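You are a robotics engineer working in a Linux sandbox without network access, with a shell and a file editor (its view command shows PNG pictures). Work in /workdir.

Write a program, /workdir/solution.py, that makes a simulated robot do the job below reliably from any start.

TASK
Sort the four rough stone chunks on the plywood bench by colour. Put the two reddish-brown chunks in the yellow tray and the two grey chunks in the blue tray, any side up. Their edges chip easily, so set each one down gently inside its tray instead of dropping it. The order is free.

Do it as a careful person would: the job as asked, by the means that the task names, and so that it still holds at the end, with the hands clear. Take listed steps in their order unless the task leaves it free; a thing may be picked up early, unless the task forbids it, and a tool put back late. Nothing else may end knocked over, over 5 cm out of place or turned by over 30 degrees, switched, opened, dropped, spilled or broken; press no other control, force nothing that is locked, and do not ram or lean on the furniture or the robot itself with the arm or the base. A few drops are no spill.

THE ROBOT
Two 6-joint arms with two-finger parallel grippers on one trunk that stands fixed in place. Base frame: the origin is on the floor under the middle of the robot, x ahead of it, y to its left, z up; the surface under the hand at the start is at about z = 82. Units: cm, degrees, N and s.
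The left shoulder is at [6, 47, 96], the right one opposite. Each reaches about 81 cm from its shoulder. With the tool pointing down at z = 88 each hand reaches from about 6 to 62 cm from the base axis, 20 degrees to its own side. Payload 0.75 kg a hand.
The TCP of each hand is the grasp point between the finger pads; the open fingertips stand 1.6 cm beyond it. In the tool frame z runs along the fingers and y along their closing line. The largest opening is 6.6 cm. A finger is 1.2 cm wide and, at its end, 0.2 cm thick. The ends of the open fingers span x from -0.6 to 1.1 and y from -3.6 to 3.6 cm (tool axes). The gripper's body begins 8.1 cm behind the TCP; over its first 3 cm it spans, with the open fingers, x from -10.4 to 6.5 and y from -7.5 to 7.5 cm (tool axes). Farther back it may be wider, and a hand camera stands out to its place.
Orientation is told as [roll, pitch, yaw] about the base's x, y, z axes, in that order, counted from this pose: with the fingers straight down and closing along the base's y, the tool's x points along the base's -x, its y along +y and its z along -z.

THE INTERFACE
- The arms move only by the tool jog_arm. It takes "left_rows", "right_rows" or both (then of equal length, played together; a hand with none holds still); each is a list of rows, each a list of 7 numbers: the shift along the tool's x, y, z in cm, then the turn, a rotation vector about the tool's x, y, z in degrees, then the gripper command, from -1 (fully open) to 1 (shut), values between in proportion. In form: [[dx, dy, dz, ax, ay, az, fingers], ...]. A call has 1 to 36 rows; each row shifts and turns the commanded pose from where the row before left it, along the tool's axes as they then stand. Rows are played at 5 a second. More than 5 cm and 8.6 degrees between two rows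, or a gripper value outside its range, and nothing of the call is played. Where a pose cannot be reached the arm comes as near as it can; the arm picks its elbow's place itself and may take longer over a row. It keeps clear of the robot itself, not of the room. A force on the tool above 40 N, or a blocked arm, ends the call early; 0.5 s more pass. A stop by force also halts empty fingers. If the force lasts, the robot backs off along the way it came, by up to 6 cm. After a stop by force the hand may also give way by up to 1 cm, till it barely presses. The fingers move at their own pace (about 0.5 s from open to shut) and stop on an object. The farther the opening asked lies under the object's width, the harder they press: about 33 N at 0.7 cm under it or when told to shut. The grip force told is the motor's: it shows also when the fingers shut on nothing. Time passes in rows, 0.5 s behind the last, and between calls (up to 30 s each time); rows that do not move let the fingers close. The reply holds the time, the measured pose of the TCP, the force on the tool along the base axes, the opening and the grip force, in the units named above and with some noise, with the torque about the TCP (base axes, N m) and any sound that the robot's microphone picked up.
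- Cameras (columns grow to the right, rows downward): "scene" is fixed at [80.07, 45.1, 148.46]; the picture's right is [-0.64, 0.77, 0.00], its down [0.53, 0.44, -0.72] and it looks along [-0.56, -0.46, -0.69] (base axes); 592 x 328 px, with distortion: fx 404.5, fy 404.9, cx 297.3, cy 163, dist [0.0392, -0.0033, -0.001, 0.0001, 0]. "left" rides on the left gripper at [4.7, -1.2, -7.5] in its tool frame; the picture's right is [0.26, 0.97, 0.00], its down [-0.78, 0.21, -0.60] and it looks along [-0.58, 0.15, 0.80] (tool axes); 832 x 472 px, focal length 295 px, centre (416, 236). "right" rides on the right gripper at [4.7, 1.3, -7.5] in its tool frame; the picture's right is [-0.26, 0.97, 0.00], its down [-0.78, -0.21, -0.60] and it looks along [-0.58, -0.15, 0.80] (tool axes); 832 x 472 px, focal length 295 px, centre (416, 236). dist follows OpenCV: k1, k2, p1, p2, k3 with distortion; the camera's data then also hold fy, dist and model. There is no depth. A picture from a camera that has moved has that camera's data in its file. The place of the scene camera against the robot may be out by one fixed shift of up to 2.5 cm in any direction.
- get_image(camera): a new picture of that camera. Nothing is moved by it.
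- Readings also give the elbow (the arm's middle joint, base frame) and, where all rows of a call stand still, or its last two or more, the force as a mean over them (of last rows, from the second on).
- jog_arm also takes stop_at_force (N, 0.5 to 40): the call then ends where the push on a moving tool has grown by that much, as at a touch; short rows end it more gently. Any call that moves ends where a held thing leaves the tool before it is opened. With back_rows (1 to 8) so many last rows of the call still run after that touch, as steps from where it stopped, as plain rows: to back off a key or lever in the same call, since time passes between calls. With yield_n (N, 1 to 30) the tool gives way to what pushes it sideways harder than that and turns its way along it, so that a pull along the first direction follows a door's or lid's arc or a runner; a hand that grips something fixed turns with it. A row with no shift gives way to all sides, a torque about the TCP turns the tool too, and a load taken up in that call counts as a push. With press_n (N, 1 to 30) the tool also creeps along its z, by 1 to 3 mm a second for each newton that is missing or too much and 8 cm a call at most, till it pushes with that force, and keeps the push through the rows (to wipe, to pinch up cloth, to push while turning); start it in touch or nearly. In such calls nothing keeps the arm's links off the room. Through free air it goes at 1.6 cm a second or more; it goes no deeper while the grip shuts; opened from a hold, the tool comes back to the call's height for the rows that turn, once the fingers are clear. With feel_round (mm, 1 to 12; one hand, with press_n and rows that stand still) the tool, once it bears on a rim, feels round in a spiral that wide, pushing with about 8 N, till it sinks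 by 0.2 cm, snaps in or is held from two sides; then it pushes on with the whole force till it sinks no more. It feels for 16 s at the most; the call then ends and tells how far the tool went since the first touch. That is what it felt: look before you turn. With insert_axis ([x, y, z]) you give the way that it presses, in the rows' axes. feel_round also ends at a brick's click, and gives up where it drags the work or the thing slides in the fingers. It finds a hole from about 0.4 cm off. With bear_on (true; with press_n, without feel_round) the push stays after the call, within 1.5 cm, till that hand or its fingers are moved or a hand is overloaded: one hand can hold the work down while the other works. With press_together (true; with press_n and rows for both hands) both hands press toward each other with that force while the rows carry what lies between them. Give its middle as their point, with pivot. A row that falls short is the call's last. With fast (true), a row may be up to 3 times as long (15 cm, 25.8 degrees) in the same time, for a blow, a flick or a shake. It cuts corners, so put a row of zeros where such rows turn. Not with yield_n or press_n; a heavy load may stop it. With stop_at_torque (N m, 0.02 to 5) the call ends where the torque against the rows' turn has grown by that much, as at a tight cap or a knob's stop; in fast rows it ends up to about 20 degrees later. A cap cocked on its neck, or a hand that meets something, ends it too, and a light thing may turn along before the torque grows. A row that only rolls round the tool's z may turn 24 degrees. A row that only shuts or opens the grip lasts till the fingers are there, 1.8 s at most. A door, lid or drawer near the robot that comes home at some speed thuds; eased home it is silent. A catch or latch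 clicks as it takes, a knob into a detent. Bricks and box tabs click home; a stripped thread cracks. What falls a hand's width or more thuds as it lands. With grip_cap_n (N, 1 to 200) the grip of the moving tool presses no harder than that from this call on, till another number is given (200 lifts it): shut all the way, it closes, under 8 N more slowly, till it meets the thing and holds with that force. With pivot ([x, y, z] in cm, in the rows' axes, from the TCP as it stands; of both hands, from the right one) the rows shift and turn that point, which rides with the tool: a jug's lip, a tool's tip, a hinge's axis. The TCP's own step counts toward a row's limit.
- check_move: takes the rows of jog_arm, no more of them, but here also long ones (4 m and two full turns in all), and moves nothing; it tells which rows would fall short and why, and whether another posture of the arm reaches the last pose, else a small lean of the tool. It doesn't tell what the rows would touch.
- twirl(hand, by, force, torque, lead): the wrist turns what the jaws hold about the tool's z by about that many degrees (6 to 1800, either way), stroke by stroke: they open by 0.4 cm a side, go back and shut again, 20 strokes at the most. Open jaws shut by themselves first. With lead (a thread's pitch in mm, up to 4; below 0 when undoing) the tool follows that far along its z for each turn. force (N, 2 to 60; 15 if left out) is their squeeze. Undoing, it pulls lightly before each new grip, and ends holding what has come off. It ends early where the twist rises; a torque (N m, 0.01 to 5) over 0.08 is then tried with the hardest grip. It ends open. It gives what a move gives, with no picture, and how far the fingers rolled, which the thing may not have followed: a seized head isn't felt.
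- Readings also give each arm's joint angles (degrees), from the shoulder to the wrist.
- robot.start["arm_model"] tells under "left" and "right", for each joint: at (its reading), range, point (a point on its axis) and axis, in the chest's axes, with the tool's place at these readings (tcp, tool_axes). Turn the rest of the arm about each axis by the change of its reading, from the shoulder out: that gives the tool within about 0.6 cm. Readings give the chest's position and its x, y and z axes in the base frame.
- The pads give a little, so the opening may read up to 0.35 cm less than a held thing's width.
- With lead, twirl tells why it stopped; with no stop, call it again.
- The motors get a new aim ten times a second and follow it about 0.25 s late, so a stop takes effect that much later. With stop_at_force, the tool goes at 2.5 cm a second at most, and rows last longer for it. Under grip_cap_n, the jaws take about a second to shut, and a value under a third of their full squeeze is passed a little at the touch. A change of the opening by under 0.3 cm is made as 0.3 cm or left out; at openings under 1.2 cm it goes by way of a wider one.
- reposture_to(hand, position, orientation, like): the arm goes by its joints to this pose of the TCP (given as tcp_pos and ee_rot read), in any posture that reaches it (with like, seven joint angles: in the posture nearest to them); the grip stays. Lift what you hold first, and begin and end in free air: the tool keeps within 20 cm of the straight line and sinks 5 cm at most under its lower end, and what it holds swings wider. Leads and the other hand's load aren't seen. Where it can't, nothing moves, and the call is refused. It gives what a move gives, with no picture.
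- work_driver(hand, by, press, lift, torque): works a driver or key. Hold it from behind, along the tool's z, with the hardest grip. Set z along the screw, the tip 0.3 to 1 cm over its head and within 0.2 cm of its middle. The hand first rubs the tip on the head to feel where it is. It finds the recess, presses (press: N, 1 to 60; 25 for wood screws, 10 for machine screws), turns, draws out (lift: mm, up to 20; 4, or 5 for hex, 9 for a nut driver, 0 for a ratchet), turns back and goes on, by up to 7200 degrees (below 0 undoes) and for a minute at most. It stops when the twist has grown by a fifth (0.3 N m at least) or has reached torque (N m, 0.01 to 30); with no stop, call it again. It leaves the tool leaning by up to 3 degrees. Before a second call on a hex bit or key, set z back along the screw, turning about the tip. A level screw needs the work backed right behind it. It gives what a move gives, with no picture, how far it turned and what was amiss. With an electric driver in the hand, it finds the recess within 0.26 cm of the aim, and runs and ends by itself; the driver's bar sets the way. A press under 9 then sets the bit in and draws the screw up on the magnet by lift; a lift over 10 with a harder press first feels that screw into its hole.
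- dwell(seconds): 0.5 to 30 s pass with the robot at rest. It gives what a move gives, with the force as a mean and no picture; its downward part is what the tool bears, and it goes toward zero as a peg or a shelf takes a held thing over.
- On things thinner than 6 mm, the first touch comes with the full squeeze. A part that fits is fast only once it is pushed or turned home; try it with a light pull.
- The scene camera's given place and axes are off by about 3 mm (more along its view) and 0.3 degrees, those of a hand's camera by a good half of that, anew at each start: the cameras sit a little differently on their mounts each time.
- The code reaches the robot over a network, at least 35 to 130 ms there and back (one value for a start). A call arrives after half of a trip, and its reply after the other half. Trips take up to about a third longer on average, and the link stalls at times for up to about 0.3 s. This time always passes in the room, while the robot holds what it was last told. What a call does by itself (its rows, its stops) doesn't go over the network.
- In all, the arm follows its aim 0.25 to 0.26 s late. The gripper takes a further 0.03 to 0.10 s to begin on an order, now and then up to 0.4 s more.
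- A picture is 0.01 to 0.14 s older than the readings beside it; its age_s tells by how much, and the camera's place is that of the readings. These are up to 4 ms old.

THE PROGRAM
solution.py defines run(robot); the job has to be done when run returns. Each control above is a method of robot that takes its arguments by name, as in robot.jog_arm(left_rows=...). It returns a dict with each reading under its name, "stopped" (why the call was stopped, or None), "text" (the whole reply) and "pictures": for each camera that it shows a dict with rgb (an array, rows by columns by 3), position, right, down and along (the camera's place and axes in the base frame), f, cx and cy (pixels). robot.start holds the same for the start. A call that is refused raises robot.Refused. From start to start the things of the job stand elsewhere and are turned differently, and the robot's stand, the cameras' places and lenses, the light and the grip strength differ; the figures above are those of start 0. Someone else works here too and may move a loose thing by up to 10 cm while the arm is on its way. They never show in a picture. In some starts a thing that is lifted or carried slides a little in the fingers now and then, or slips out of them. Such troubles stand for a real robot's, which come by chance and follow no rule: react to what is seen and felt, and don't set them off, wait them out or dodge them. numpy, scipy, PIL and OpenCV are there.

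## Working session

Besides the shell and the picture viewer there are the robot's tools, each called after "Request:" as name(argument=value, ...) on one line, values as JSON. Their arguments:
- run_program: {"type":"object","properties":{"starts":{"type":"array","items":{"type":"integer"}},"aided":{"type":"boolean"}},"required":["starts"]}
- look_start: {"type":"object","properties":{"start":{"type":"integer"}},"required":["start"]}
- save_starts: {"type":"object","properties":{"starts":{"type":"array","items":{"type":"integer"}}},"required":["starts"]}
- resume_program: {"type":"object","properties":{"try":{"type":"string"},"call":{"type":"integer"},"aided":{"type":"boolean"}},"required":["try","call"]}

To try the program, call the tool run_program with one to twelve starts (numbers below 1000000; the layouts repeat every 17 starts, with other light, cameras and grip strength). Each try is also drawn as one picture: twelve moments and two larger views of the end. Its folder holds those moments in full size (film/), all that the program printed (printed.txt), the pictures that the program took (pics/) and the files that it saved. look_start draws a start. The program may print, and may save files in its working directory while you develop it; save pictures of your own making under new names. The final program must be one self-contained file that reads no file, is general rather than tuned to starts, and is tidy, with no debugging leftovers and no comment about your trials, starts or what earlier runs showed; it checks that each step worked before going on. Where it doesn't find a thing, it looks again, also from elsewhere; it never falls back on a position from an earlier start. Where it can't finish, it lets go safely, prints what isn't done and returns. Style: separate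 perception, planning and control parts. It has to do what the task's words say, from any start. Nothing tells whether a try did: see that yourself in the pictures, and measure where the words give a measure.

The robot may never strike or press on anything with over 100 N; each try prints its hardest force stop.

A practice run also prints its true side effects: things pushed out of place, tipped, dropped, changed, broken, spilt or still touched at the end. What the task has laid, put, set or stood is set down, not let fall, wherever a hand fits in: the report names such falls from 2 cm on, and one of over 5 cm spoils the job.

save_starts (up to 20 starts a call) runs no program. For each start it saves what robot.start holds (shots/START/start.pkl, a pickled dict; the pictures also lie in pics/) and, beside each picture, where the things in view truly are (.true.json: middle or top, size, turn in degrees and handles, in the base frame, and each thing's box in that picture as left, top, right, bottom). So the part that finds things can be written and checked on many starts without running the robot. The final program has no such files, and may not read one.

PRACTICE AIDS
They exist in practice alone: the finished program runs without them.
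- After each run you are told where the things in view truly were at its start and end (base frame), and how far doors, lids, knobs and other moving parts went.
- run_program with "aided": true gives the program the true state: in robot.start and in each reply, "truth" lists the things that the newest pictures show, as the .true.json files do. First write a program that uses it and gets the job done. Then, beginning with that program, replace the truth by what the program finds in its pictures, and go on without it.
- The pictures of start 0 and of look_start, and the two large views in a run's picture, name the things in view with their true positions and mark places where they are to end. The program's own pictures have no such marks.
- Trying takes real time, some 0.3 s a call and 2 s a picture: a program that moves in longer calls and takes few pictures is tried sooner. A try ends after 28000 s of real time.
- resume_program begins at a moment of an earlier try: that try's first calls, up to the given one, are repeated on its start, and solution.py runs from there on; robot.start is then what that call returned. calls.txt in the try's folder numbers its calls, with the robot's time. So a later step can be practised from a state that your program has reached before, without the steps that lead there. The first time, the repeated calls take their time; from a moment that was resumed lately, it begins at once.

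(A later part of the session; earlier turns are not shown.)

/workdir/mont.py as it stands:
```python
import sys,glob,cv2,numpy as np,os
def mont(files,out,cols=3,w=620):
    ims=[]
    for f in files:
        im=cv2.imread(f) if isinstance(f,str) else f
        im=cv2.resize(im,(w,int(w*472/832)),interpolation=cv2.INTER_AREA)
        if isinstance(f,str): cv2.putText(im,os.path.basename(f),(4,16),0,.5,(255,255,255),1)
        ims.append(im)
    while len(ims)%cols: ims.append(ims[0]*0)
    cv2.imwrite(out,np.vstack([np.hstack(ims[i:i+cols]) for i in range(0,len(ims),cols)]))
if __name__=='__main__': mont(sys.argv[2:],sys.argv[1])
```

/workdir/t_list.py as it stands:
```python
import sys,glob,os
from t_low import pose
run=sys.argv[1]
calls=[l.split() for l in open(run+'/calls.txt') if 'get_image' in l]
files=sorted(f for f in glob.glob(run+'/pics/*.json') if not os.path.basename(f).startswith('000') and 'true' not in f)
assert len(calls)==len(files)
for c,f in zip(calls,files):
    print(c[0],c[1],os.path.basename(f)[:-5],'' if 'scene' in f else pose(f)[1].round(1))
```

Request:
run_program(starts=[330417,332118,333819,335520,337221,338922,340623,342324,344025,345726,347427,349128])

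```text
start 330417: the program ran to its end; ended at 289 s after 267 calls; force stops 0; side effects: none; picture: runs/054_start330417/film.png
truly, at the start (base frame, cm): rock sample middle [43.6, -6.1, 83.5], turned -114.0 degrees; parts tray middle [39.8, 17.1, 84.0], turned 153.0 degrees; rock sample middle [39.8, -16.8, 83.5], turned -168.0 degrees; parts tray middle [43.4, -39.2, 84.0], turned -171.0 degrees; rock sample middle [52.3, -6.5, 83.5], turned 12.0 degrees; rock sample middle [48.1, -18.0, 83.5], turned 92.0 degrees; battery cell middle [59.0, -31.6, 85.2], turned -70.0 degrees; circuit board middle [59.2, -19.6, 82.8], turned -89.0 degrees; battery cell middle [59.0, -49.6, 85.2], turned -70.0 degrees; blue servo horn middle [58.7, 16.9, 86.3], turned to -40.0 degrees (shut -80.0, open 80.0); soldering station switch middle [53.8, -59.0, 86.0], turned to -0.0 degrees (shut 0.0, open 24.0); circuit board middle [59.2, 0.4, 82.8], turned -92.0 degrees; circuit board middle [59.2, -9.6, 82.8], turned -90.0 degrees; servo middle [59.0, 18.4, 83.8], turned -86.0 degrees; cell tester test key middle [70.2, -23.0, 86.7], slid to -0.0 (shut 0.0, open 0.3); encoder test rig zero key middle [73.3, -46.0, 99.5], slid to -0.0 (shut 0.0, open 0.3)
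truly, at the end (base frame, cm): rock sample middle [43.0, 16.0, 83.9], turned -57.0 degrees; parts tray middle [39.7, 17.6, 84.0], turned 153.0 degrees; rock sample middle [41.0, -39.6, 83.9], turned 132.0 degrees; parts tray middle [43.5, -39.2, 84.0], turned -171.0 degrees; rock sample middle [37.2, 18.8, 83.9], turned 3.0 degrees; rock sample middle [46.6, -38.6, 83.9], turned 109.0 degrees; soldering station switch middle [53.8, -59.0, 86.0], turned to -0.0 degrees (shut 0.0, open 24.0); iron lead middle [39.7, -67.1, 82.7]; battery cell middle [59.0, -49.6, 85.2], turned -70.0 degrees; battery cell middle [59.0, -31.6, 85.2], turned -70.0 degrees; red servo horn middle [59.3, 25.0, 86.3], turned to 50.0 degrees (shut -80.0, open 80.0); servo middle [59.0, 26.4, 83.8], turned -96.0 degrees; blue servo horn middle [58.7, 16.9, 86.3], turned to -40.0 degrees (shut -80.0, open 80.0); soldering station middle [62.0, -64.0, 87.5], turned -90.0 degrees; servo middle [59.0, 18.4, 83.8], turned -86.0 degrees; circuit board middle [59.2, -19.6, 82.8], turned -89.0 degrees
truly, parts that move: blue servo horn turns from -80 (shut) to 80 (open) degrees: -40 at the start, -40 to -40 on the way, -40 at the end; soldering station switch turns from 0 (shut) to 24 (open) degrees: -0 at the start, -0 to -0 on the way, -0 at the end; cell tester test key slides from 0 (shut) to 3 (open) mm: -0 at the start, -0 to -0 on the way, -0 at the end; encoder test rig zero key slides from 0 (shut) to 3 (open) mm: -0 at the start, -0 to -0 on the way, -0 at the end; red servo horn turns from -80 (shut) to 80 (open) degrees: 50 at the start, 50 to 50 on the way, 50 at the end; encoder test rig handwheel turns from 0 (shut) to 360 (open) degrees: 0 at the start, 0 to 0 on the way, 0 at the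 end; servo tester dial turns from 0 (shut) to 120 (open) degrees: 0 at the start, 0 to 0 on the way, 0 at the end; board programmer safety lid turns from 0 (shut) to 100 (open) degrees: -0 at the start, -0 to -0 on the way, -0 at the end
Done: 2 of 2 red chunks are known to lie in the yellow tray.
Done: 2 of 2 grey chunks are known to lie in the blue tray.

start 332118: the program ran to its end; ended at 272 s after 235 calls; force stops 0; side effects: none; picture: runs/054_start332118/film.png
truly, at the start (base frame, cm): rock sample middle [42.8, 12.2, 83.5], turned -97.0 degrees; parts tray middle [45.2, 30.1, 84.0], turned 68.0 degrees; rock sample middle [41.2, 2.1, 83.5], turned -97.0 degrees; parts tray middle [43.9, -14.3, 84.0], turned 33.0 degrees; rock sample middle [50.2, 13.1, 83.5], turned -166.0 degrees; rock sample middle [55.6, 6.2, 83.5], turned 160.0 degrees; battery cell middle [64.0, -12.9, 85.2], turned -70.0 degrees; circuit board middle [64.2, -0.9, 82.8], turned -89.0 degrees; battery cell middle [64.0, -30.9, 85.2], turned -70.0 degrees; circuit board middle [64.2, 9.1, 82.8], turned -90.0 degrees; circuit board middle [64.2, 19.1, 82.8], turned -92.0 degrees; blue servo horn middle [63.7, 35.6, 86.3], turned to -40.0 degrees (shut -80.0, open 80.0); board programmer flash key middle [74.2, -7.5, 86.5], slid to -0.0 (shut 0.0, open 0.3); servo middle [64.0, 37.1, 83.8], turned -86.0 degrees; cell tester contact arm middle [77.4, -20.0, 93.5], turned to 110.0 degrees (shut 0.0, open 110.0)
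truly, at the end (base frame, cm): rock sample middle [43.0, 27.5, 83.9], turned 114.0 degrees; parts tray middle [45.2, 30.1, 84.0], turned 68.0 degrees; rock sample middle [46.6, -12.9, 83.9], turned -151.0 degrees; parts tray middle [43.7, -14.8, 84.0], turned 31.0 degrees; rock sample middle [46.4, 33.1, 83.9], turned -81.0 degrees; rock sample middle [41.3, -15.9, 83.9], turned 99.0 degrees; iron lead middle [44.7, -72.1, 82.7]; servo middle [64.0, 45.1, 83.8], turned -96.0 degrees; soldering station switch middle [58.8, -64.0, 86.0], turned to -0.0 degrees (shut 0.0, open 24.0); battery cell middle [64.0, -30.9, 85.2], turned -70.0 degrees
truly, parts that move: blue servo horn turns from -80 (shut) to 80 (open) degrees: -40 at the start, -40 to -40 on the way, -40 at the end; board programmer flash key slides from 0 (shut) to 3 (open) mm: -0 at the start, -0 to -0 on the way, -0 at the end; cell tester contact arm turns from 0 (shut) to 110 (open) degrees: 110 at the start, 110 to 110 on the way, 110 at the end; red servo horn turns from -80 (shut) to 80 (open) degrees: 50 at the start, 50 to 50 on the way, 50 at the end; soldering station switch turns from 0 (shut) to 24 (open) degrees: -0 at the start, -0 to -0 on the way, -0 at the end; cell tester test key slides from 0 (shut) to 3 (open) mm: -0 at the start, -0 to -0 on the way, -0 at the end; servo tester dial turns from 0 (shut) to 120 (open) degrees: 0 at the start, 0 to 0 on the way, 0 at the end; board programmer safety lid turns from 0 (shut) to 100 (open) degrees: -0 at the start, -0 to -0 on the way, -0 at the end
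the chunk is no longer where it was
Done: 2 of 2 red chunks are known to lie in the yellow tray.
Done: 2 of 2 grey chunks are known to lie in the blue tray.

start 333819: the program ran to its end; ended at 220 s after 196 calls; force stops 0; side effects: none; picture: runs/054_start333819/film.png
truly, at the start (base frame, cm): rock sample middle [42.5, 15.6, 83.5], turned 33.0 degrees; parts tray middle [39.6, 29.8, 84.0], turned 122.0 degrees; rock sample middle [34.8, 3.6, 83.5], turned -140.0 degrees; parts tray middle [39.2, -24.6, 84.0], turned 5.0 degrees; rock sample middle [34.0, 11.9, 83.5], turned -132.0 degrees; rock sample middle [47.0, -6.6, 83.5], turned -136.0 degrees; blue servo horn middle [54.9, 26.5, 86.3], turned to -40.0 degrees (shut -80.0, open 80.0); circuit board middle [55.4, -10.0, 82.8], turned -89.0 degrees; servo middle [55.2, 28.0, 83.8], turned -86.0 degrees; circuit board middle [55.4, 0.0, 82.8], turned -90.0 degrees; battery cell middle [55.2, -22.0, 85.2], turned -70.0 degrees; red servo horn middle [55.5, 34.6, 86.3], turned to 50.0 degrees (shut -80.0, open 80.0); circuit board middle [55.4, 10.0, 82.8], turned -92.0 degrees; servo middle [55.2, 36.0, 83.8], turned -96.0 degrees; servo tester dial middle [70.0, 19.0, 88.2], turned to 0.0 degrees (shut 0.0, open 120.0); board programmer flash key middle [69.2, -12.5, 86.5], slid to -0.0 (shut 0.0, open 0.3)
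truly, at the end (base frame, cm): rock sample middle [38.3, 31.7, 83.9], turned 41.0 degrees; parts tray middle [39.2, 30.2, 84.0], turned 122.0 degrees; rock sample middle [42.1, -24.6, 83.9], turned -177.0 degrees; parts tray middle [39.1, -25.1, 84.0], turned 5.0 degrees; rock sample middle [41.6, 27.2, 83.9], turned 128.0 degrees; rock sample middle [36.6, -25.1, 83.9], turned -166.0 degrees; battery cell middle [55.2, -40.0, 85.2], turned -70.0 degrees; red servo horn middle [55.5, 34.6, 86.3], turned to 50.0 degrees (shut -80.0, open 80.0); servo middle [55.2, 36.0, 83.8], turned -96.0 degrees; blue servo horn middle [54.9, 26.5, 86.3], turned to -40.0 degrees (shut -80.0, open 80.0); servo middle [55.2, 28.0, 83.8], turned -86.0 degrees; battery cell middle [55.2, -22.0, 85.2], turned -70.0 degrees; iron lead middle [39.7, -77.1, 82.7]
truly, parts that move: blue servo horn turns from -80 (shut) to 80 (open) degrees: -40 at the start, -40 to -40 on the way, -40 at the end; red servo horn turns from -80 (shut) to 80 (open) degrees: 50 at the start, 50 to 50 on the way, 50 at the end; servo tester dial turns from 0 (shut) to 120 (open) degrees: 0 at the start, 0 to 0 on the way, 0 at the end; board programmer flash key slides from 0 (shut) to 3 (open) mm: -0 at the start, -0 to -0 on the way, -0 at the end; board programmer safety lid turns from 0 (shut) to 100 (open) degrees: -0 at the start, -0 to -0 on the way, -0 at the end; cell tester contact arm turns from 0 (shut) to 110 (open) degrees: 110 at the start, 110 to 110 on the way, 110 at the end; cell tester test key slides from 0 (shut) to 3 (open) mm: -0 at the start, -0 to -0 on the way, -0 at the end; soldering station switch turns from 0 (shut) to 24 (open) degrees: -0 at the start, -0 to -0 on the way,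 -0 at the end
the chunk is no longer where it was
Done: 2 of 2 red chunks are known to lie in the yellow tray.
Done: 2 of 2 grey chunks are known to lie in the blue tray.

start 335520: the program ran to its end; ended at 203 s after 190 calls; force stops 0; side effects: none; picture: runs/054_start335520/film.png
truly, at the start (base frame, cm): rock sample middle [36.1, 6.1, 83.5], turned 128.0 degrees; parts tray middle [38.3, 22.5, 84.0], turned -42.0 degrees; rock sample middle [35.4, -2.5, 83.5], turned -107.0 degrees; parts tray middle [40.0, -22.5, 84.0], turned 90.0 degrees; rock sample middle [44.4, 3.7, 83.5], turned -172.0 degrees; rock sample middle [46.6, -3.7, 83.5], turned 38.0 degrees; battery cell middle [54.1, -22.0, 85.2], turned -70.0 degrees; blue servo horn middle [53.8, 26.5, 86.3], turned to -40.0 degrees (shut -80.0, open 80.0); servo middle [54.1, 28.0, 83.8], turned -86.0 degrees; circuit board middle [54.3, -10.0, 82.8], turned -89.0 degrees; red servo horn middle [54.4, 34.6, 86.3], turned to 50.0 degrees (shut -80.0, open 80.0); circuit board middle [54.3, 10.0, 82.8], turned -92.0 degrees; servo middle [54.1, 36.0, 83.8], turned -96.0 degrees; circuit board middle [54.3, 0.0, 82.8], turned -90.0 degrees; battery cell middle [54.1, -40.0, 85.2], turned -70.0 degrees; board programmer flash key middle [69.2, -12.5, 86.5], slid to -0.0 (shut 0.0, open 0.3)
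truly, at the end (base frame, cm): rock sample middle [41.0, 20.1, 83.9], turned 115.0 degrees; parts tray middle [38.5, 22.3, 84.0], turned -42.0 degrees; rock sample middle [39.8, -19.2, 83.9], turned -95.0 degrees; parts tray middle [39.6, -22.7, 84.0], turned 90.0 degrees; rock sample middle [37.1, 23.7, 83.9], turned 175.0 degrees; rock sample middle [39.9, -25.4, 83.9], turned 94.0 degrees; battery cell middle [54.1, -40.0, 85.2], turned -70.0 degrees; servo middle [54.1, 36.0, 83.8], turned -96.0 degrees; servo middle [54.1, 28.0, 83.8], turned -86.0 degrees; battery cell middle [54.1, -22.0, 85.2], turned -70.0 degrees; iron lead middle [39.7, -77.1, 82.7]
truly, parts that move: blue servo horn turns from -80 (shut) to 80 (open) degrees: -40 at the start, -40 to -40 on the way, -40 at the end; red servo horn turns from -80 (shut) to 80 (open) degrees: 50 at the start, 50 to 50 on the way, 50 at the end; board programmer flash key slides from 0 (shut) to 3 (open) mm: -0 at the start, -0 to -0 on the way, -0 at the end; cell tester contact arm turns from 0 (shut) to 110 (open) degrees: 110 at the start, 110 to 110 on the way, 110 at the end; cell tester test key slides from 0 (shut) to 3 (open) mm: -0 at the start, -0 to -0 on the way, -0 at the end; servo tester dial turns from 0 (shut) to 120 (open) degrees: 0 at the start, 0 to 0 on the way, 0 at the end; board programmer safety lid turns from 0 (shut) to 100 (open) degrees: -0 at the start, -0 to -0 on the way, -0 at the end; board programmer firmware dial turns from 0 (shut) to 120 (open) degrees: 0 at the start, 0 to 0 on the way, 0 at the end
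Done: 2 of 2 red chunks are known to lie in the yellow tray.
Done: 2 of 2 grey chunks are known to lie in the blue tray.

start 337221: the program ran to its end; ended at 253 s after 215 calls; force stops 0; side effects: none; picture: runs/054_start337221/film.png
truly, at the start (base frame, cm): rock sample middle [35.2, 8.6, 83.5], turned 22.0 degrees; parts tray middle [37.4, 33.4, 84.0], turned 69.0 degrees; rock sample middle [37.0, 0.8, 83.5], turned -56.0 degrees; parts tray middle [44.3, -18.3, 84.0], turned 80.0 degrees; rock sample middle [46.6, 12.4, 83.5], turned 14.0 degrees; rock sample middle [48.1, 2.3, 83.5], turned -85.0 degrees; blue servo horn middle [55.1, 31.5, 86.3], turned to -40.0 degrees (shut -80.0, open 80.0); servo middle [55.4, 33.0, 83.8], turned -86.0 degrees; circuit board middle [55.6, 15.0, 82.8], turned -92.0 degrees; red servo horn middle [55.7, 39.6, 86.3], turned to 50.0 degrees (shut -80.0, open 80.0); battery cell middle [55.4, -17.0, 85.2], turned -70.0 degrees; servo middle [55.4, 41.0, 83.8], turned -96.0 degrees; circuit board middle [55.6, -5.0, 82.8], turned -89.0 degrees; circuit board middle [55.6, 5.0, 82.8], turned -90.0 degrees; servo tester dial middle [70.0, 24.0, 88.2], turned to 0.0 degrees (shut 0.0, open 120.0); battery cell middle [55.4, -35.0, 85.2], turned -70.0 degrees
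truly, at the end (base frame, cm): rock sample middle [38.6, 37.0, 83.9], turned -118.0 degrees; parts tray middle [37.2, 33.5, 84.0], turned 69.0 degrees; rock sample middle [45.1, -14.3, 83.9], turned -111.0 degrees; parts tray middle [44.1, -18.4, 84.0], turned 79.0 degrees; rock sample middle [36.4, 30.7, 83.9], turned -81.0 degrees; rock sample middle [44.4, -19.4, 83.9], turned -34.0 degrees; red servo horn middle [55.7, 39.6, 86.3], turned to 50.0 degrees (shut -80.0, open 80.0); servo middle [55.4, 41.0, 83.8], turned -96.0 degrees; battery cell middle [55.4, -35.0, 85.2], turned -70.0 degrees; blue servo horn middle [55.1, 31.5, 86.3], turned to -40.0 degrees (shut -80.0, open 80.0); servo middle [55.4, 33.0, 83.8], turned -86.0 degrees; soldering station switch middle [53.8, -64.0, 86.0], turned to -0.0 degrees (shut 0.0, open 24.0); iron lead middle [39.7, -72.1, 82.7]; battery cell middle [55.4, -17.0, 85.2], turned -70.0 degrees; circuit board middle [55.6, 15.0, 82.8], turned -92.0 degrees; encoder test rig zero key middle [73.3, -51.0, 99.5], slid to -0.0 (shut 0.0, open 0.3)
truly, parts that move: blue servo horn turns from -80 (shut) to 80 (open) degrees: -40 at the start, -40 to -40 on the way, -40 at the end; red servo horn turns from -80 (shut) to 80 (open) degrees: 50 at the start, 50 to 50 on the way, 50 at the end; servo tester dial turns from 0 (shut) to 120 (open) degrees: 0 at the start, 0 to 0 on the way, 0 at the end; board programmer flash key slides from 0 (shut) to 3 (open) mm: -0 at the start, -0 to -0 on the way, -0 at the end; soldering station switch turns from 0 (shut) to 24 (open) degrees: -0 at the start, -0 to -0 on the way, -0 at the end; cell tester test key slides from 0 (shut) to 3 (open) mm: -0 at the start, -0 to -0 on the way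, -0 at the end; cell tester contact arm turns from 0 (shut) to 110 (open) degrees: 110 at the start, 110 to 110 on the way, 110 at the end; board programmer safety lid turns from 0 (shut) to 100 (open) degrees: -0 at the start, -0 to -0 on the way, -0 at the end
the chunk slipped out of the fingers
no chunk lies where one was expected
Done: 2 of 2 red chunks are known to lie in the yellow tray.
Done: 2 of 2 grey chunks are known to lie in the blue tray.

start 338922: the program ran to its end; ended at 283 s after 264 calls; force stops 0; side effects: none; picture: runs/054_start338922/film.png
truly, at the start (base frame, cm): rock sample middle [44.8, 9.2, 83.5], turned -80.0 degrees; parts tray middle [46.5, 36.5, 84.0], turned -139.0 degrees; rock sample middle [37.8, -4.9, 83.5], turned -93.0 degrees; parts tray middle [50.9, -18.6, 84.0], turned 3.0 degrees; rock sample middle [54.1, 14.1, 83.5], turned 0.0 degrees; rock sample middle [56.4, 8.0, 83.5], turned -2.0 degrees; circuit board middle [64.2, 18.8, 82.8], turned -92.0 degrees; blue servo horn middle [63.7, 35.3, 86.3], turned to -40.0 degrees (shut -80.0, open 80.0); circuit board middle [64.2, 8.8, 82.8], turned -90.0 degrees; servo middle [64.0, 36.8, 83.8], turned -86.0 degrees; red servo horn middle [64.3, 43.4, 86.3], turned to 50.0 degrees (shut -80.0, open 80.0); circuit board middle [64.2, -1.2, 82.8], turned -89.0 degrees; servo tester dial middle [75.0, 24.0, 88.2], turned to 0.0 degrees (shut 0.0, open 120.0); servo middle [64.0, 44.8, 83.8], turned -96.0 degrees; battery cell middle [64.0, -13.2, 85.2], turned -70.0 degrees; board programmer safety lid middle [76.3, 4.8, 87.6], turned to -0.0 degrees (shut 0.0, open 100.0)
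truly, at the end (base frame, cm): rock sample middle [48.5, 38.6, 83.9], turned -84.0 degrees; parts tray middle [46.0, 36.8, 84.0], turned -139.0 degrees; rock sample middle [47.9, -18.6, 83.9], turned 176.0 degrees; parts tray middle [50.5, -18.7, 84.0], turned 2.0 degrees; rock sample middle [44.1, 34.7, 83.9], turned 71.0 degrees; rock sample middle [53.6, -18.0, 83.5], turned 38.0 degrees; red servo horn middle [64.3, 43.4, 86.3], turned to 50.0 degrees (shut -80.0, open 80.0); blue servo horn middle [63.7, 35.3, 86.3], turned to -40.0 degrees (shut -80.0, open 80.0); servo middle [64.0, 44.8, 83.8], turned -96.0 degrees; iron lead middle [44.7, -72.1, 82.7]; servo middle [64.0, 36.8, 83.8], turned -86.0 degrees; battery cell middle [64.0, -31.2, 85.2], turned -70.0 degrees; soldering station switch middle [58.8, -64.0, 86.0], turned to -0.0 degrees (shut 0.0, open 24.0)
truly, parts that move: blue servo horn turns from -80 (shut) to 80 (open) degrees: -40 at the start, -40 to -40 on the way, -40 at the end; red servo horn turns from -80 (shut) to 80 (open) degrees: 50 at the start, 50 to 50 on the way, 50 at the end; servo tester dial turns from 0 (shut) to 120 (open) degrees: 0 at the start, 0 to 0 on the way, 0 at the end; board programmer safety lid turns from 0 (shut) to 100 (open) degrees: -0 at the start, -0 to -0 on the way, -0 at the end; soldering station switch turns from 0 (shut) to 24 (open) degrees: -0 at the start, -0 to -0 on the way, -0 at the end; soldering station heat dial turns from 0 (shut) to 120 (open) degrees: 0 at the start, 0 to 0 on the way, 0 at the end; cell tester contact arm turns from 0 (shut) to 110 (open) degrees: 110 at the start, 110 to 110 on the way, 110 at the end; cell tester test key slides from 0 (shut) to 3 (open) mm: -0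 at the start, -0 to -0 on the way, -0 at the end
no chunk lies where one was expected
the chunk slipped out of the fingers
Done: 2 of 2 red chunks are known to lie in the yellow tray.
Done: 2 of 2 grey chunks are known to lie in the blue tray.

start 340623: the program ran to its end; ended at 213 s after 186 calls; force stops 0; side effects: none; picture: runs/054_start340623/film.png
truly, at the start (base frame, cm): rock sample middle [33.8, 3.9, 83.5], turned 2.0 degrees; parts tray middle [37.9, 18.3, 84.0], turned 65.0 degrees; rock sample middle [37.8, -2.8, 83.5], turned -159.0 degrees; parts tray middle [44.6, -27.3, 84.0], turned 91.0 degrees; rock sample middle [46.6, 3.8, 83.5], turned -140.0 degrees; rock sample middle [45.6, -6.7, 83.5], turned -76.0 degrees; battery cell middle [54.9, -22.0, 85.2], turned -70.0 degrees; circuit board middle [55.1, -10.0, 82.8], turned -89.0 degrees; circuit board middle [55.1, 0.0, 82.8], turned -90.0 degrees; circuit board middle [55.1, 10.0, 82.8], turned -92.0 degrees; blue servo horn middle [54.6, 26.5, 86.3], turned to -40.0 degrees (shut -80.0, open 80.0); battery cell middle [54.9, -40.0, 85.2], turned -70.0 degrees; board programmer flash key middle [69.2, -12.5, 86.5], slid to -0.0 (shut 0.0, open 0.3); servo middle [54.9, 28.0, 83.8], turned -86.0 degrees; cell tester contact arm middle [72.4, -25.0, 93.5], turned to 110.0 degrees (shut 0.0, open 110.0); red servo horn middle [55.2, 34.6, 86.3], turned to 50.0 degrees (shut -80.0, open 80.0)
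truly, at the end (base frame, cm): rock sample middle [36.2, 14.9, 83.9], turned 36.0 degrees; parts tray middle [37.9, 18.3, 84.0], turned 65.0 degrees; rock sample middle [44.6, -23.8, 83.9], turned -176.0 degrees; parts tray middle [44.7, -27.3, 84.0], turned 91.0 degrees; rock sample middle [39.0, 20.5, 83.9], turned 95.0 degrees; rock sample middle [44.6, -29.7, 83.9], turned 65.0 degrees; battery cell middle [54.9, -40.0, 85.2], turned -70.0 degrees; red servo horn middle [55.2, 34.6, 86.3], turned to 50.0 degrees (shut -80.0, open 80.0); servo middle [54.9, 36.0, 83.8], turned -96.0 degrees; blue servo horn middle [54.6, 26.5, 86.3], turned to -40.0 degrees (shut -80.0, open 80.0); servo middle [54.9, 28.0, 83.8], turned -86.0 degrees; battery cell middle [54.9, -22.0, 85.2], turned -70.0 degrees; iron lead middle [39.7, -77.1, 82.7]
truly, parts that move: blue servo horn turns from -80 (shut) to 80 (open) degrees: -40 at the start, -40 to -40 on the way, -40 at the end; board programmer flash key slides from 0 (shut) to 3 (open) mm: -0 at the start, -0 to -0 on the way, -0 at the end; cell tester contact arm turns from 0 (shut) to 110 (open) degrees: 110 at the start, 110 to 110 on the way, 110 at the end; red servo horn turns from -80 (shut) to 80 (open) degrees: 50 at the start, 50 to 50 on the way, 50 at the end; cell tester test key slides from 0 (shut) to 3 (open) mm: -0 at the start, -0 to -0 on the way, -0 at the end; servo tester dial turns from 0 (shut) to 120 (open) degrees: 0 at the start, 0 to 0 on the way, 0 at the end; soldering station switch turns from 0 (shut) to 24 (open) degrees: -0 at the start, -0 to -0 on the way, -0 at the end; board programmer safety lid turns from 0 (shut) to 100 (open) degrees: -0 at the start, -0 to -0 on the way, -0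 at the end
Done: 2 of 2 red chunks are known to lie in the yellow tray.
Done: 2 of 2 grey chunks are known to lie in the blue tray.

start 342324: the program ran to its end; ended at 307 s after 304 calls; force stops 0; side effects: none; picture: runs/054_start342324/film.png
truly, at the start (base frame, cm): rock sample middle [44.7, 3.2, 83.5], turned 165.0 degrees; parts tray middle [49.1, 16.6, 84.0], turned -11.0 degrees; rock sample middle [38.4, -9.1, 83.5], turned -84.0 degrees; parts tray middle [42.6, -20.4, 84.0], turned -171.0 degrees; rock sample middle [56.6, 6.1, 83.5], turned 1.0 degrees; rock sample middle [56.6, -2.7, 83.5], turned -118.0 degrees; battery cell middle [64.0, -23.8, 85.2], turned -70.0 degrees; circuit board middle [64.2, -11.8, 82.8], turned -89.0 degrees; battery cell middle [64.0, -41.8, 85.2], turned -70.0 degrees; circuit board middle [64.2, -1.8, 82.8], turned -90.0 degrees; board programmer flash key middle [74.2, -12.5, 86.5], slid to -0.0 (shut 0.0, open 0.3); cell tester contact arm middle [77.4, -25.0, 93.5], turned to 110.0 degrees (shut 0.0, open 110.0); cell tester test key middle [75.2, -33.0, 86.7], slid to -0.0 (shut 0.0, open 0.3)
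truly, at the end (base frame, cm): rock sample middle [53.1, 15.7, 83.9], turned 135.0 degrees; parts tray middle [49.1, 16.6, 84.0], turned -11.0 degrees; rock sample middle [46.0, -19.2, 83.9], turned 180.0 degrees; parts tray middle [42.7, -20.3, 84.0], turned -171.0 degrees; rock sample middle [47.5, 16.9, 83.9], turned -16.0 degrees; rock sample middle [40.1, -20.4, 83.9], turned -171.0 degrees; battery cell middle [64.0, -41.8, 85.2], turned -70.0 degrees; blue servo horn middle [63.7, 24.7, 86.3], turned to -40.0 degrees (shut -80.0, open 80.0); servo middle [64.0, 26.2, 83.8], turned -86.0 degrees; battery cell middle [64.0, -23.8, 85.2], turned -70.0 degrees; soldering station switch middle [58.8, -69.0, 86.0], turned to -0.0 degrees (shut 0.0, open 24.0); iron lead middle [44.7, -77.1, 82.7]
truly, parts that move: board programmer flash key slides from 0 (shut) to 3 (open) mm: -0 at the start, -0 to -0 on the way, -0 at the end; cell tester contact arm turns from 0 (shut) to 110 (open) degrees: 110 at the start, 110 to 110 on the way, 110 at the end; cell tester test key slides from 0 (shut) to 3 (open) mm: -0 at the start, -0 to -0 on the way, -0 at the end; red servo horn turns from -80 (shut) to 80 (open) degrees: 50 at the start, 50 to 50 on the way, 50 at the end; blue servo horn turns from -80 (shut) to 80 (open) degrees: -40 at the start, -40 to -40 on the way, -40 at the end; soldering station switch turns from 0 (shut) to 24 (open) degrees: -0 at the start, -0 to -0 on the way, -0 at the end; servo tester dial turns from 0 (shut) to 120 (open) degrees: 0 at the start, 0 to 0 on the way, 0 at the end; board programmer safety lid turns from 0 (shut) to 100 (open) degrees: -0 at the start, -0 to -0 on the way, -0 at the end
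the chunk slipped out of the fingers
the fingers did not close on the chunk
Done: 2 of 2 red chunks are known to lie in the yellow tray.
Done: 2 of 2 grey chunks are known to lie in the blue tray.

start 344025: the program ran to its end; ended at 215 s after 207 calls; force stops 0; side effects: none; picture: runs/054_start344025/film.png
truly, at the start (base frame, cm): rock sample middle [36.4, 12.6, 83.5], turned -6.0 degrees; parts tray middle [38.5, 35.9, 84.0], turned 121.0 degrees; rock sample middle [34.7, 2.1, 83.5], turned -101.0 degrees; parts tray middle [39.3, -20.0, 84.0], turned -169.0 degrees; rock sample middle [45.0, 7.1, 83.5], turned 178.0 degrees; rock sample middle [45.3, -4.3, 83.5], turned 73.0 degrees; battery cell middle [51.8, -17.0, 85.2], turned -70.0 degrees; circuit board middle [52.0, -5.0, 82.8], turned -89.0 degrees; blue servo horn middle [51.5, 31.5, 86.3], turned to -40.0 degrees (shut -80.0, open 80.0); circuit board middle [52.0, 15.0, 82.8], turned -92.0 degrees; circuit board middle [52.0, 5.0, 82.8], turned -90.0 degrees; servo middle [51.8, 33.0, 83.8], turned -86.0 degrees; board programmer flash key middle [64.2, -7.5, 86.5], slid to -0.0 (shut 0.0, open 0.3); battery cell middle [51.8, -35.0, 85.2], turned -70.0 degrees; servo tester dial middle [65.0, 24.0, 88.2], turned to 0.0 degrees (shut 0.0, open 120.0); cell tester contact arm middle [67.4, -20.0, 93.5], turned to 110.0 degrees (shut 0.0, open 110.0)
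truly, at the end (base frame, cm): rock sample middle [37.2, 38.0, 83.9], turned -66.0 degrees; parts tray middle [38.6, 35.8, 84.0], turned 121.0 degrees; rock sample middle [42.5, -19.2, 83.9], turned -165.0 degrees; parts tray middle [39.3, -20.0, 84.0], turned -169.0 degrees; rock sample middle [40.5, 32.6, 83.9], turned 121.0 degrees; rock sample middle [36.7, -20.2, 83.9], turned 83.0 degrees; battery cell middle [51.8, -35.0, 85.2], turned -70.0 degrees; servo middle [51.8, 41.0, 83.8], turned -96.0 degrees; blue servo horn middle [51.5, 31.5, 86.3], turned to -40.0 degrees (shut -80.0, open 80.0); servo middle [51.8, 33.0, 83.8], turned -86.0 degrees; soldering station switch middle [48.8, -64.0, 86.0], turned to -0.0 degrees (shut 0.0, open 24.0); iron lead middle [34.7, -72.1, 82.7]; battery cell middle [51.8, -17.0, 85.2], turned -70.0 degrees; soldering station heat dial middle [48.2, -70.8, 85.4], turned to 0.0 degrees (shut 0.0, open 120.0); encoder test rig zero key middle [68.3, -51.0, 99.5], slid to -0.0 (shut 0.0, open 0.3); encoder test rig handwheel middle [67.6, -46.0, 90.3], turned to 0.0 degrees (shut 0.0, open 360.0)
truly, parts that move: blue servo horn turns from -80 (shut) to 80 (open) degrees: -40 at the start, -40 to -40 on the way, -40 at the end; board programmer flash key slides from 0 (shut) to 3 (open) mm: -0 at the start, -0 to -0 on the way, -0 at the end; servo tester dial turns from 0 (shut) to 120 (open) degrees: 0 at the start, 0 to 0 on the way, 0 at the end; cell tester contact arm turns from 0 (shut) to 110 (open) degrees: 110 at the start, 110 to 110 on the way, 110 at the end; board programmer safety lid turns from 0 (shut) to 100 (open) degrees: -0 at the start, -0 to -0 on the way, -0 at the end; soldering station switch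 turns from 0 (shut) to 24 (open) degrees: -0 at the start, -0 to -0 on the way, -0 at the end; encoder test rig handwheel turns from 0 (shut) to 360 (open) degrees: 0 at the start, 0 to 0 on the way, 0 at the end; cell tester test key slides from 0 (shut) to 3 (open) mm: -0 at the start, -0 to -0 on the way, -0 at the end
the chunk slipped out of the fingers
Done: 2 of 2 red chunks are known to lie in the yellow tray.
Done: 2 of 2 grey chunks are known to lie in the blue tray.

start 345726: the program ran to its end; ended at 217 s after 200 calls; force stops 0; side effects: none; picture: runs/054_start345726/film.png
truly, at the start (base frame, cm): rock sample middle [33.7, 8.3, 83.5], turned -2.0 degrees; parts tray middle [46.8, 33.0, 84.0], turned 97.0 degrees; rock sample middle [37.1, -1.9, 83.5], turned 33.0 degrees; parts tray middle [40.1, -16.9, 84.0], turned -41.0 degrees; rock sample middle [43.8, 12.4, 83.5], turned -84.0 degrees; rock sample middle [45.2, -1.8, 83.5], turned -84.0 degrees; blue servo horn middle [55.7, 31.5, 86.3], turned to -40.0 degrees (shut -80.0, open 80.0); servo middle [56.0, 33.0, 83.8], turned -86.0 degrees; red servo horn middle [56.3, 39.6, 86.3], turned to 50.0 degrees (shut -80.0, open 80.0); circuit board middle [56.2, 15.0, 82.8], turned -92.0 degrees; servo middle [56.0, 41.0, 83.8], turned -96.0 degrees; servo tester dial middle [70.0, 24.0, 88.2], turned to 0.0 degrees (shut 0.0, open 120.0); circuit board middle [56.2, 5.0, 82.8], turned -90.0 degrees; battery cell middle [56.0, -17.0, 85.2], turned -70.0 degrees; circuit board middle [56.2, -5.0, 82.8], turned -89.0 degrees; board programmer safety lid middle [71.3, 4.8, 87.6], turned to -0.0 degrees (shut 0.0, open 100.0)
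truly, at the end (base frame, cm): rock sample middle [46.7, 36.0, 83.9], turned -38.0 degrees; parts tray middle [46.9, 33.0, 84.0], turned 97.0 degrees; rock sample middle [41.8, -18.5, 83.9], turned -131.0 degrees; parts tray middle [40.0, -17.1, 84.0], turned -40.0 degrees; rock sample middle [47.4, 29.7, 83.9], turned -93.0 degrees; rock sample middle [37.4, -14.7, 83.9], turned -142.0 degrees; red servo horn middle [56.3, 39.6, 86.3], turned to 50.0 degrees (shut -80.0, open 80.0); servo middle [56.0, 41.0, 83.8], turned -96.0 degrees; battery cell middle [56.0, -35.0, 85.2], turned -70.0 degrees; blue servo horn middle [55.7, 31.5, 86.3], turned to -40.0 degrees (shut -80.0, open 80.0); servo middle [56.0, 33.0, 83.8], turned -86.0 degrees; soldering station switch middle [53.8, -64.0, 86.0], turned to -0.0 degrees (shut 0.0, open 24.0); iron lead middle [39.7, -72.1, 82.7]; battery cell middle [56.0, -17.0, 85.2], turned -70.0 degrees; encoder test rig zero key middle [73.3, -51.0, 99.5], slid to -0.0 (shut 0.0, open 0.3); circuit board middle [56.2, 15.0, 82.8], turned -92.0 degrees
truly, parts that move: blue servo horn turns from -80 (shut) to 80 (open) degrees: -40 at the start, -40 to -40 on the way, -40 at the end; red servo horn turns from -80 (shut) to 80 (open) degrees: 50 at the start, 50 to 50 on the way, 50 at the end; servo tester dial turns from 0 (shut) to 120 (open) degrees: 0 at the start, 0 to 0 on the way, 0 at the end; board programmer safety lid turns from 0 (shut) to 100 (open) degrees: -0 at the start, -0 to -0 on the way, -0 at the end; board programmer flash key slides from 0 (shut) to 3 (open) mm: -0 at the start, -0 to -0 on the way, -0 at the end; cell tester contact arm turns from 0 (shut) to 110 (open) degrees: 110 at the start, 110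 to 110 on the way, 110 at the end; soldering station switch turns from 0 (shut) to 24 (open) degrees: -0 at the start, -0 to -0 on the way, -0 at the end; soldering station heat dial turns from 0 (shut) to 120 (open) degrees: 0 at the start, 0 to 0 on the way, 0 at the end
no chunk lies where one was expected
the chunk is no longer where it was
Done: 2 of 2 red chunks are known to lie in the yellow tray.
Done: 2 of 2 grey chunks are known to lie in the blue tray.

start 347427: the program ran to its end; ended at 200 s after 189 calls; force stops 0; side effects: none; picture: runs/054_start347427/film.png
truly, at the start (base frame, cm): rock sample middle [46.6, 7.8, 83.5], turned -93.0 degrees; parts tray middle [45.9, 32.7, 84.0], turned -27.0 degrees; rock sample middle [35.9, 0.6, 83.5], turned -140.0 degrees; parts tray middle [41.1, -20.5, 84.0], turned 100.0 degrees; rock sample middle [47.0, 15.3, 83.5], turned -73.0 degrees; rock sample middle [47.7, -2.2, 83.5], turned -177.0 degrees; battery cell middle [59.0, -19.1, 85.2], turned -70.0 degrees; circuit board middle [59.2, -7.1, 82.8], turned -89.0 degrees; circuit board middle [59.2, 2.9, 82.8], turned -90.0 degrees; board programmer flash key middle [69.2, -12.5, 86.5], slid to -0.0 (shut 0.0, open 0.3); circuit board middle [59.2, 12.9, 82.8], turned -92.0 degrees; blue servo horn middle [58.7, 29.4, 86.3], turned to -40.0 degrees (shut -80.0, open 80.0); board programmer safety lid middle [71.3, -0.2, 87.6], turned to -0.0 degrees (shut 0.0, open 100.0); battery cell middle [59.0, -37.1, 85.2], turned -70.0 degrees; servo middle [59.0, 30.9, 83.8], turned -86.0 degrees; cell tester contact arm middle [72.4, -25.0, 93.5], turned to 110.0 degrees (shut 0.0, open 110.0)
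truly, at the end (base frame, cm): rock sample middle [43.3, 34.0, 83.9], turned -20.0 degrees; parts tray middle [45.9, 32.7, 84.0], turned -27.0 degrees; rock sample middle [40.6, -17.0, 83.9], turned -81.0 degrees; parts tray middle [41.2, -20.4, 84.0], turned 100.0 degrees; rock sample middle [48.9, 31.0, 83.9], turned -33.0 degrees; rock sample middle [41.3, -22.7, 83.9], turned -78.0 degrees; red servo horn middle [59.3, 37.5, 86.3], turned to 50.0 degrees (shut -80.0, open 80.0); battery cell middle [59.0, -37.1, 85.2], turned -70.0 degrees; servo middle [59.0, 38.9, 83.8], turned -96.0 degrees; blue servo horn middle [58.7, 29.4, 86.3], turned to -40.0 degrees (shut -80.0, open 80.0); servo middle [59.0, 30.9, 83.8], turned -86.0 degrees; soldering station switch middle [53.8, -69.0, 86.0], turned to -0.0 degrees (shut 0.0, open 24.0); battery cell middle [59.0, -19.1, 85.2], turned -70.0 degrees; iron lead middle [39.7, -77.1, 82.7]
truly, parts that move: board programmer flash key slides from 0 (shut) to 3 (open) mm: -0 at the start, -0 to -0 on the way, -0 at the end; blue servo horn turns from -80 (shut) to 80 (open) degrees: -40 at the start, -40 to -40 on the way, -40 at the end; board programmer safety lid turns from 0 (shut) to 100 (open) degrees: -0 at the start, -0 to -0 on the way, -0 at the end; cell tester contact arm turns from 0 (shut) to 110 (open) degrees: 110 at the start, 110 to 110 on the way, 110 at the end; red servo horn turns from -80 (shut) to 80 (open) degrees: 50 at the start, 50 to 50 on the way, 50 at the end; soldering station switch turns from 0 (shut) to 24 (open) degrees: -0 at the start, -0 to -0 on the way, -0 at the end; cell tester test key slides from 0 (shut) to 3 (open) mm: -0 at the start, -0 to -0 on the way, -0 at the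 end; servo tester dial turns from 0 (shut) to 120 (open) degrees: 0 at the start, 0 to 0 on the way, 0 at the end
Done: 2 of 2 red chunks are known to lie in the yellow tray.
Done: 2 of 2 grey chunks are known to lie in the blue tray.

start 349128: the program ran to its end; ended at 197 s after 193 calls; force stops 0; side effects: none; picture: runs/054_start349128/film.png
truly, at the start (base frame, cm): rock sample middle [42.0, 4.1, 83.5], turned -70.0 degrees; parts tray middle [38.6, 26.2, 84.0], turned -6.0 degrees; rock sample middle [39.7, -4.8, 83.5], turned -170.0 degrees; parts tray middle [47.8, -29.1, 84.0], turned 57.0 degrees; rock sample middle [50.5, 8.5, 83.5], turned 107.0 degrees; rock sample middle [49.9, -0.9, 83.5], turned -151.0 degrees; battery cell middle [59.0, -20.0, 85.2], turned -70.0 degrees; circuit board middle [59.2, -8.0, 82.8], turned -89.0 degrees; circuit board middle [59.2, 2.0, 82.8], turned -90.0 degrees; blue servo horn middle [58.7, 28.5, 86.3], turned to -40.0 degrees (shut -80.0, open 80.0); circuit board middle [59.2, 12.0, 82.8], turned -92.0 degrees; servo middle [59.0, 30.0, 83.8], turned -86.0 degrees; red servo horn middle [59.3, 36.6, 86.3], turned to 50.0 degrees (shut -80.0, open 80.0); board programmer flash key middle [69.2, -7.5, 86.5], slid to -0.0 (shut 0.0, open 0.3); servo middle [59.0, 38.0, 83.8], turned -96.0 degrees; battery cell middle [59.0, -38.0, 85.2], turned -70.0 degrees
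truly, at the end (base frame, cm): rock sample middle [41.8, 25.8, 83.9], turned -16.0 degrees; parts tray middle [38.7, 26.5, 84.0], turned -7.0 degrees; rock sample middle [49.6, -26.3, 83.9], turned 172.0 degrees; parts tray middle [47.5, -29.1, 84.0], turned 56.0 degrees; rock sample middle [35.9, 26.4, 83.9], turned 162.0 degrees; rock sample middle [46.6, -30.5, 83.9], turned -119.0 degrees; red servo horn middle [59.3, 36.6, 86.3], turned to 50.0 degrees (shut -80.0, open 80.0); battery cell middle [59.0, -38.0, 85.2], turned -70.0 degrees; servo middle [59.0, 38.0, 83.8], turned -96.0 degrees; blue servo horn middle [58.7, 28.5, 86.3], turned to -40.0 degrees (shut -80.0, open 80.0); servo middle [59.0, 30.0, 83.8], turned -86.0 degrees; iron lead middle [39.7, -72.1, 82.7]; battery cell middle [59.0, -20.0, 85.2], turned -70.0 degrees; encoder test rig zero key middle [73.3, -51.0, 99.5], slid to -0.0 (shut 0.0, open 0.3)
truly, parts that move: blue servo horn turns from -80 (shut) to 80 (open) degrees: -40 at the start, -40 to -40 on the way, -40 at the end; red servo horn turns from -80 (shut) to 80 (open) degrees: 50 at the start, 50 to 50 on the way, 50 at the end; board programmer flash key slides from 0 (shut) to 3 (open) mm: -0 at the start, -0 to -0 on the way, -0 at the end; cell tester test key slides from 0 (shut) to 3 (open) mm: -0 at the start, -0 to -0 on the way, -0 at the end; cell tester contact arm turns from 0 (shut) to 110 (open) degrees: 110 at the start, 110 to 110 on the way, 110 at the end; encoder test rig handwheel turns from 0 (shut) to 360 (open) degrees: 0 at the start, 0 to 0 on the way, 0 at the end; servo tester dial turns from 0 (shut) to 120 (open) degrees: 0 at the start, 0 to 0 on the way, 0 at the end; board programmer safety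 lid turns from 0 (shut) to 100 (open) degrees: -0 at the start, -0 to -0 on the way, -0 at the end
the chunk is no longer where it was
Done: 2 of 2 red chunks are known to lie in the yellow tray.
Done: 2 of 2 grey chunks are known to lie in the blue tray.
```

```bash
cd /workdir && cmp solution.py final_v8.py && echo same && python t_list.py runs/054_start338922 | cut -c1-160 | tail -60; ls runs/054_start338922/film
```

```text
same
3 5.8 004_scene 
5 9.1 006_right [ 45.3 -19.6 100.1]
8 14.2 010_left [ 41.9  34.5 100.3]
11 18.6 014_right [ 30.1 -28.6  98.1]
14 23.9 018_left [42.1 10.4 98.3]
16 27.6 020_left [44.   8.  96.8]
18 29.1 023_left [44.5  7.6 90. ]
30 37.8 036_left [44.9  8.5 83.8]
36 45.3 043_left [43.7 32.8 89.9]
38 47.2 046_left [49.  38.1 91.1]
55 60.4 065_left [49.2 38.2 84.1]
59 65.4 070_left [43.3 33.3 99. ]
61 68.6 072_left [49.4 15.3 98.4]
63 70.4 075_left [52.1 13.7 97.1]
65 71.9 077_left [53.2 13.2 89.7]
74 78.3 087_left [53.9 13.7 84. ]
79 85.2 093_left [43.  32.8 90.2]
81 87.1 096_left [44.  34.2 90.1]
97 100.2 114_left [44.4 34.3 84.2]
101 105.1 119_left [43.  33.3 98.9]
103 108.6 121_left [50.1 11.4 98.4]
105 111.1 124_left [ 41.7   5.  100.4]
107 114.1 126_left [48.9  6.7 97.2]
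109 115.7 128_left [52.3  7.  89.6]
119 122.9 139_left [56.1  7.8 84.1]
127 138.0 149_right [45.1 -7.8 97.5]
129 139.1 151_right [46.2 -5.2 97.7]
132 146.3 155_left [46.1  7.7 98.6]
134 148.5 157_left [ 42.4   4.2 100.8]
136 151.6 160_left [42.1  0.6 96.8]
138 153.1 162_left [46.   0.7 89.5]
149 161.5 174_left [52.4  0.2 84.1]
175 191.2 203_right [45.  -8.7 97.7]
177 193.9 205_right [45.5 -3.6 96. ]
179 195.4 207_right [48.4 -3.3 88.6]
188 201.8 217_right [50.2 -3.3 84.1]
193 207.7 222_right [ 45.6 -18.4  90.6]
195 210.3 225_right [ 54.  -16.9  90.5]
210 222.1 241_right [ 54.3 -17.3  84.4]
214 227.8 245_right [ 46.5 -18.5  98.5]
217 233.0 248_left [ 42.8  33.7 100.5]
219 235.3 251_scene 
221 238.9 253_right [ 34.7 -10.3  97.9]
223 241.3 255_right [37.6 -4.4 96.1]
225 242.8 257_right [37.7 -4.3 89.3]
235 250.1 268_right [37.6 -4.6 83.9]
241 258.6 274_right [ 46.3 -18.5  89.1]
256 270.6 290_right [ 47.9 -18.4  84.2]
260 275.3 295_right [ 46.3 -18.8  98.1]
263 280.4 298_left [ 42.6  33.6 100.1]
00_0s.png
01_12s.png
02_35s.png
03_53s.png
04_76s.png
05_93s.png
06_118s.png
07_143s.png
08_178s.png
09_210s.png
10_248s.png
11_283s.png
```

View /workdir/runs/054_start338922/film.png

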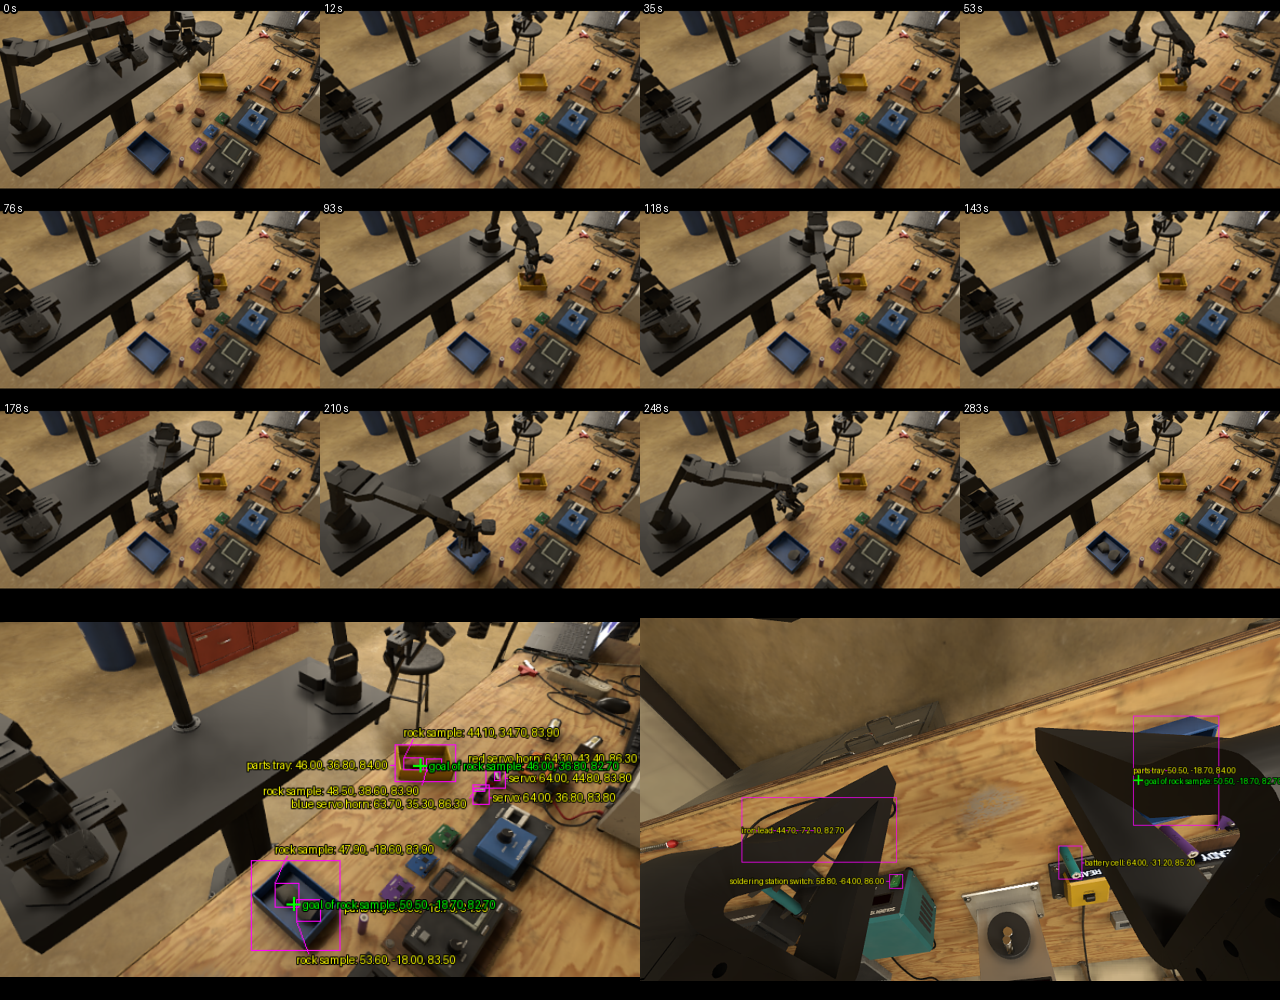

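```bash
cd /workdir && d=runs/054_start338922/pics && python mont.py m1.png $d/128_left.png $d/155_left.png $d/203_right.png $d/207_right.png $d/241_right.png $d/295_right.png && sed -n '119,128p;149,176p;193,214p' runs/054_start338922/calls.txt | cut -c1-170
```

```text
119 122.9 s get_image
120 124.6 s jog_arm
121 126.2 s jog_arm
122 127.2 s jog_arm
123 129.4 s jog_arm
124 130.4 s jog_arm
125 134.6 s jog_arm
126 137.9 s jog_arm
127 138.0 s get_image
128 139.1 s jog_arm
149 161.5 s get_image
150 163.2 s jog_arm
151 164.7 s jog_arm
152 165.7 s jog_arm
153 166.9 s jog_arm
154 167.8 s jog_arm
155 168.6 s jog_arm
156 169.4 s jog_arm
157 170.2 s jog_arm
158 171.0 s jog_arm
159 171.7 s jog_arm
160 172.5 s jog_arm
161 173.3 s jog_arm
162 174.0 s jog_arm
163 174.8 s jog_arm
164 175.5 s jog_arm
165 176.3 s jog_arm
166 177.1 s jog_arm
167 177.8 s jog_arm
168 178.6 s jog_arm
169 179.3 s jog_arm
170 180.1 s jog_arm
171 181.4 s jog_arm
172 183.4 s jog_arm
173 187.7 s jog_arm
174 191.1 s jog_arm
175 191.2 s get_image
176 193.8 s jog_arm
193 207.7 s get_image
194 210.2 s jog_arm
195 210.3 s get_image
196 212.1 s jog_arm
197 212.9 s jog_arm
198 213.7 s jog_arm
199 214.4 s jog_arm
200 215.2 s jog_arm
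201 215.9 s jog_arm
202 216.7 s jog_arm
203 217.5 s jog_arm
204 218.2 s jog_arm
205 219.0 s jog_arm
206 219.8 s jog_arm
207 220.5 s jog_arm
208 221.3 s jog_arm
209 222.1 s jog_arm
210 222.1 s get_image
211 223.7 s jog_arm
212 225.4 s jog_arm
213 227.8 s jog_arm
214 227.8 s get_image
```

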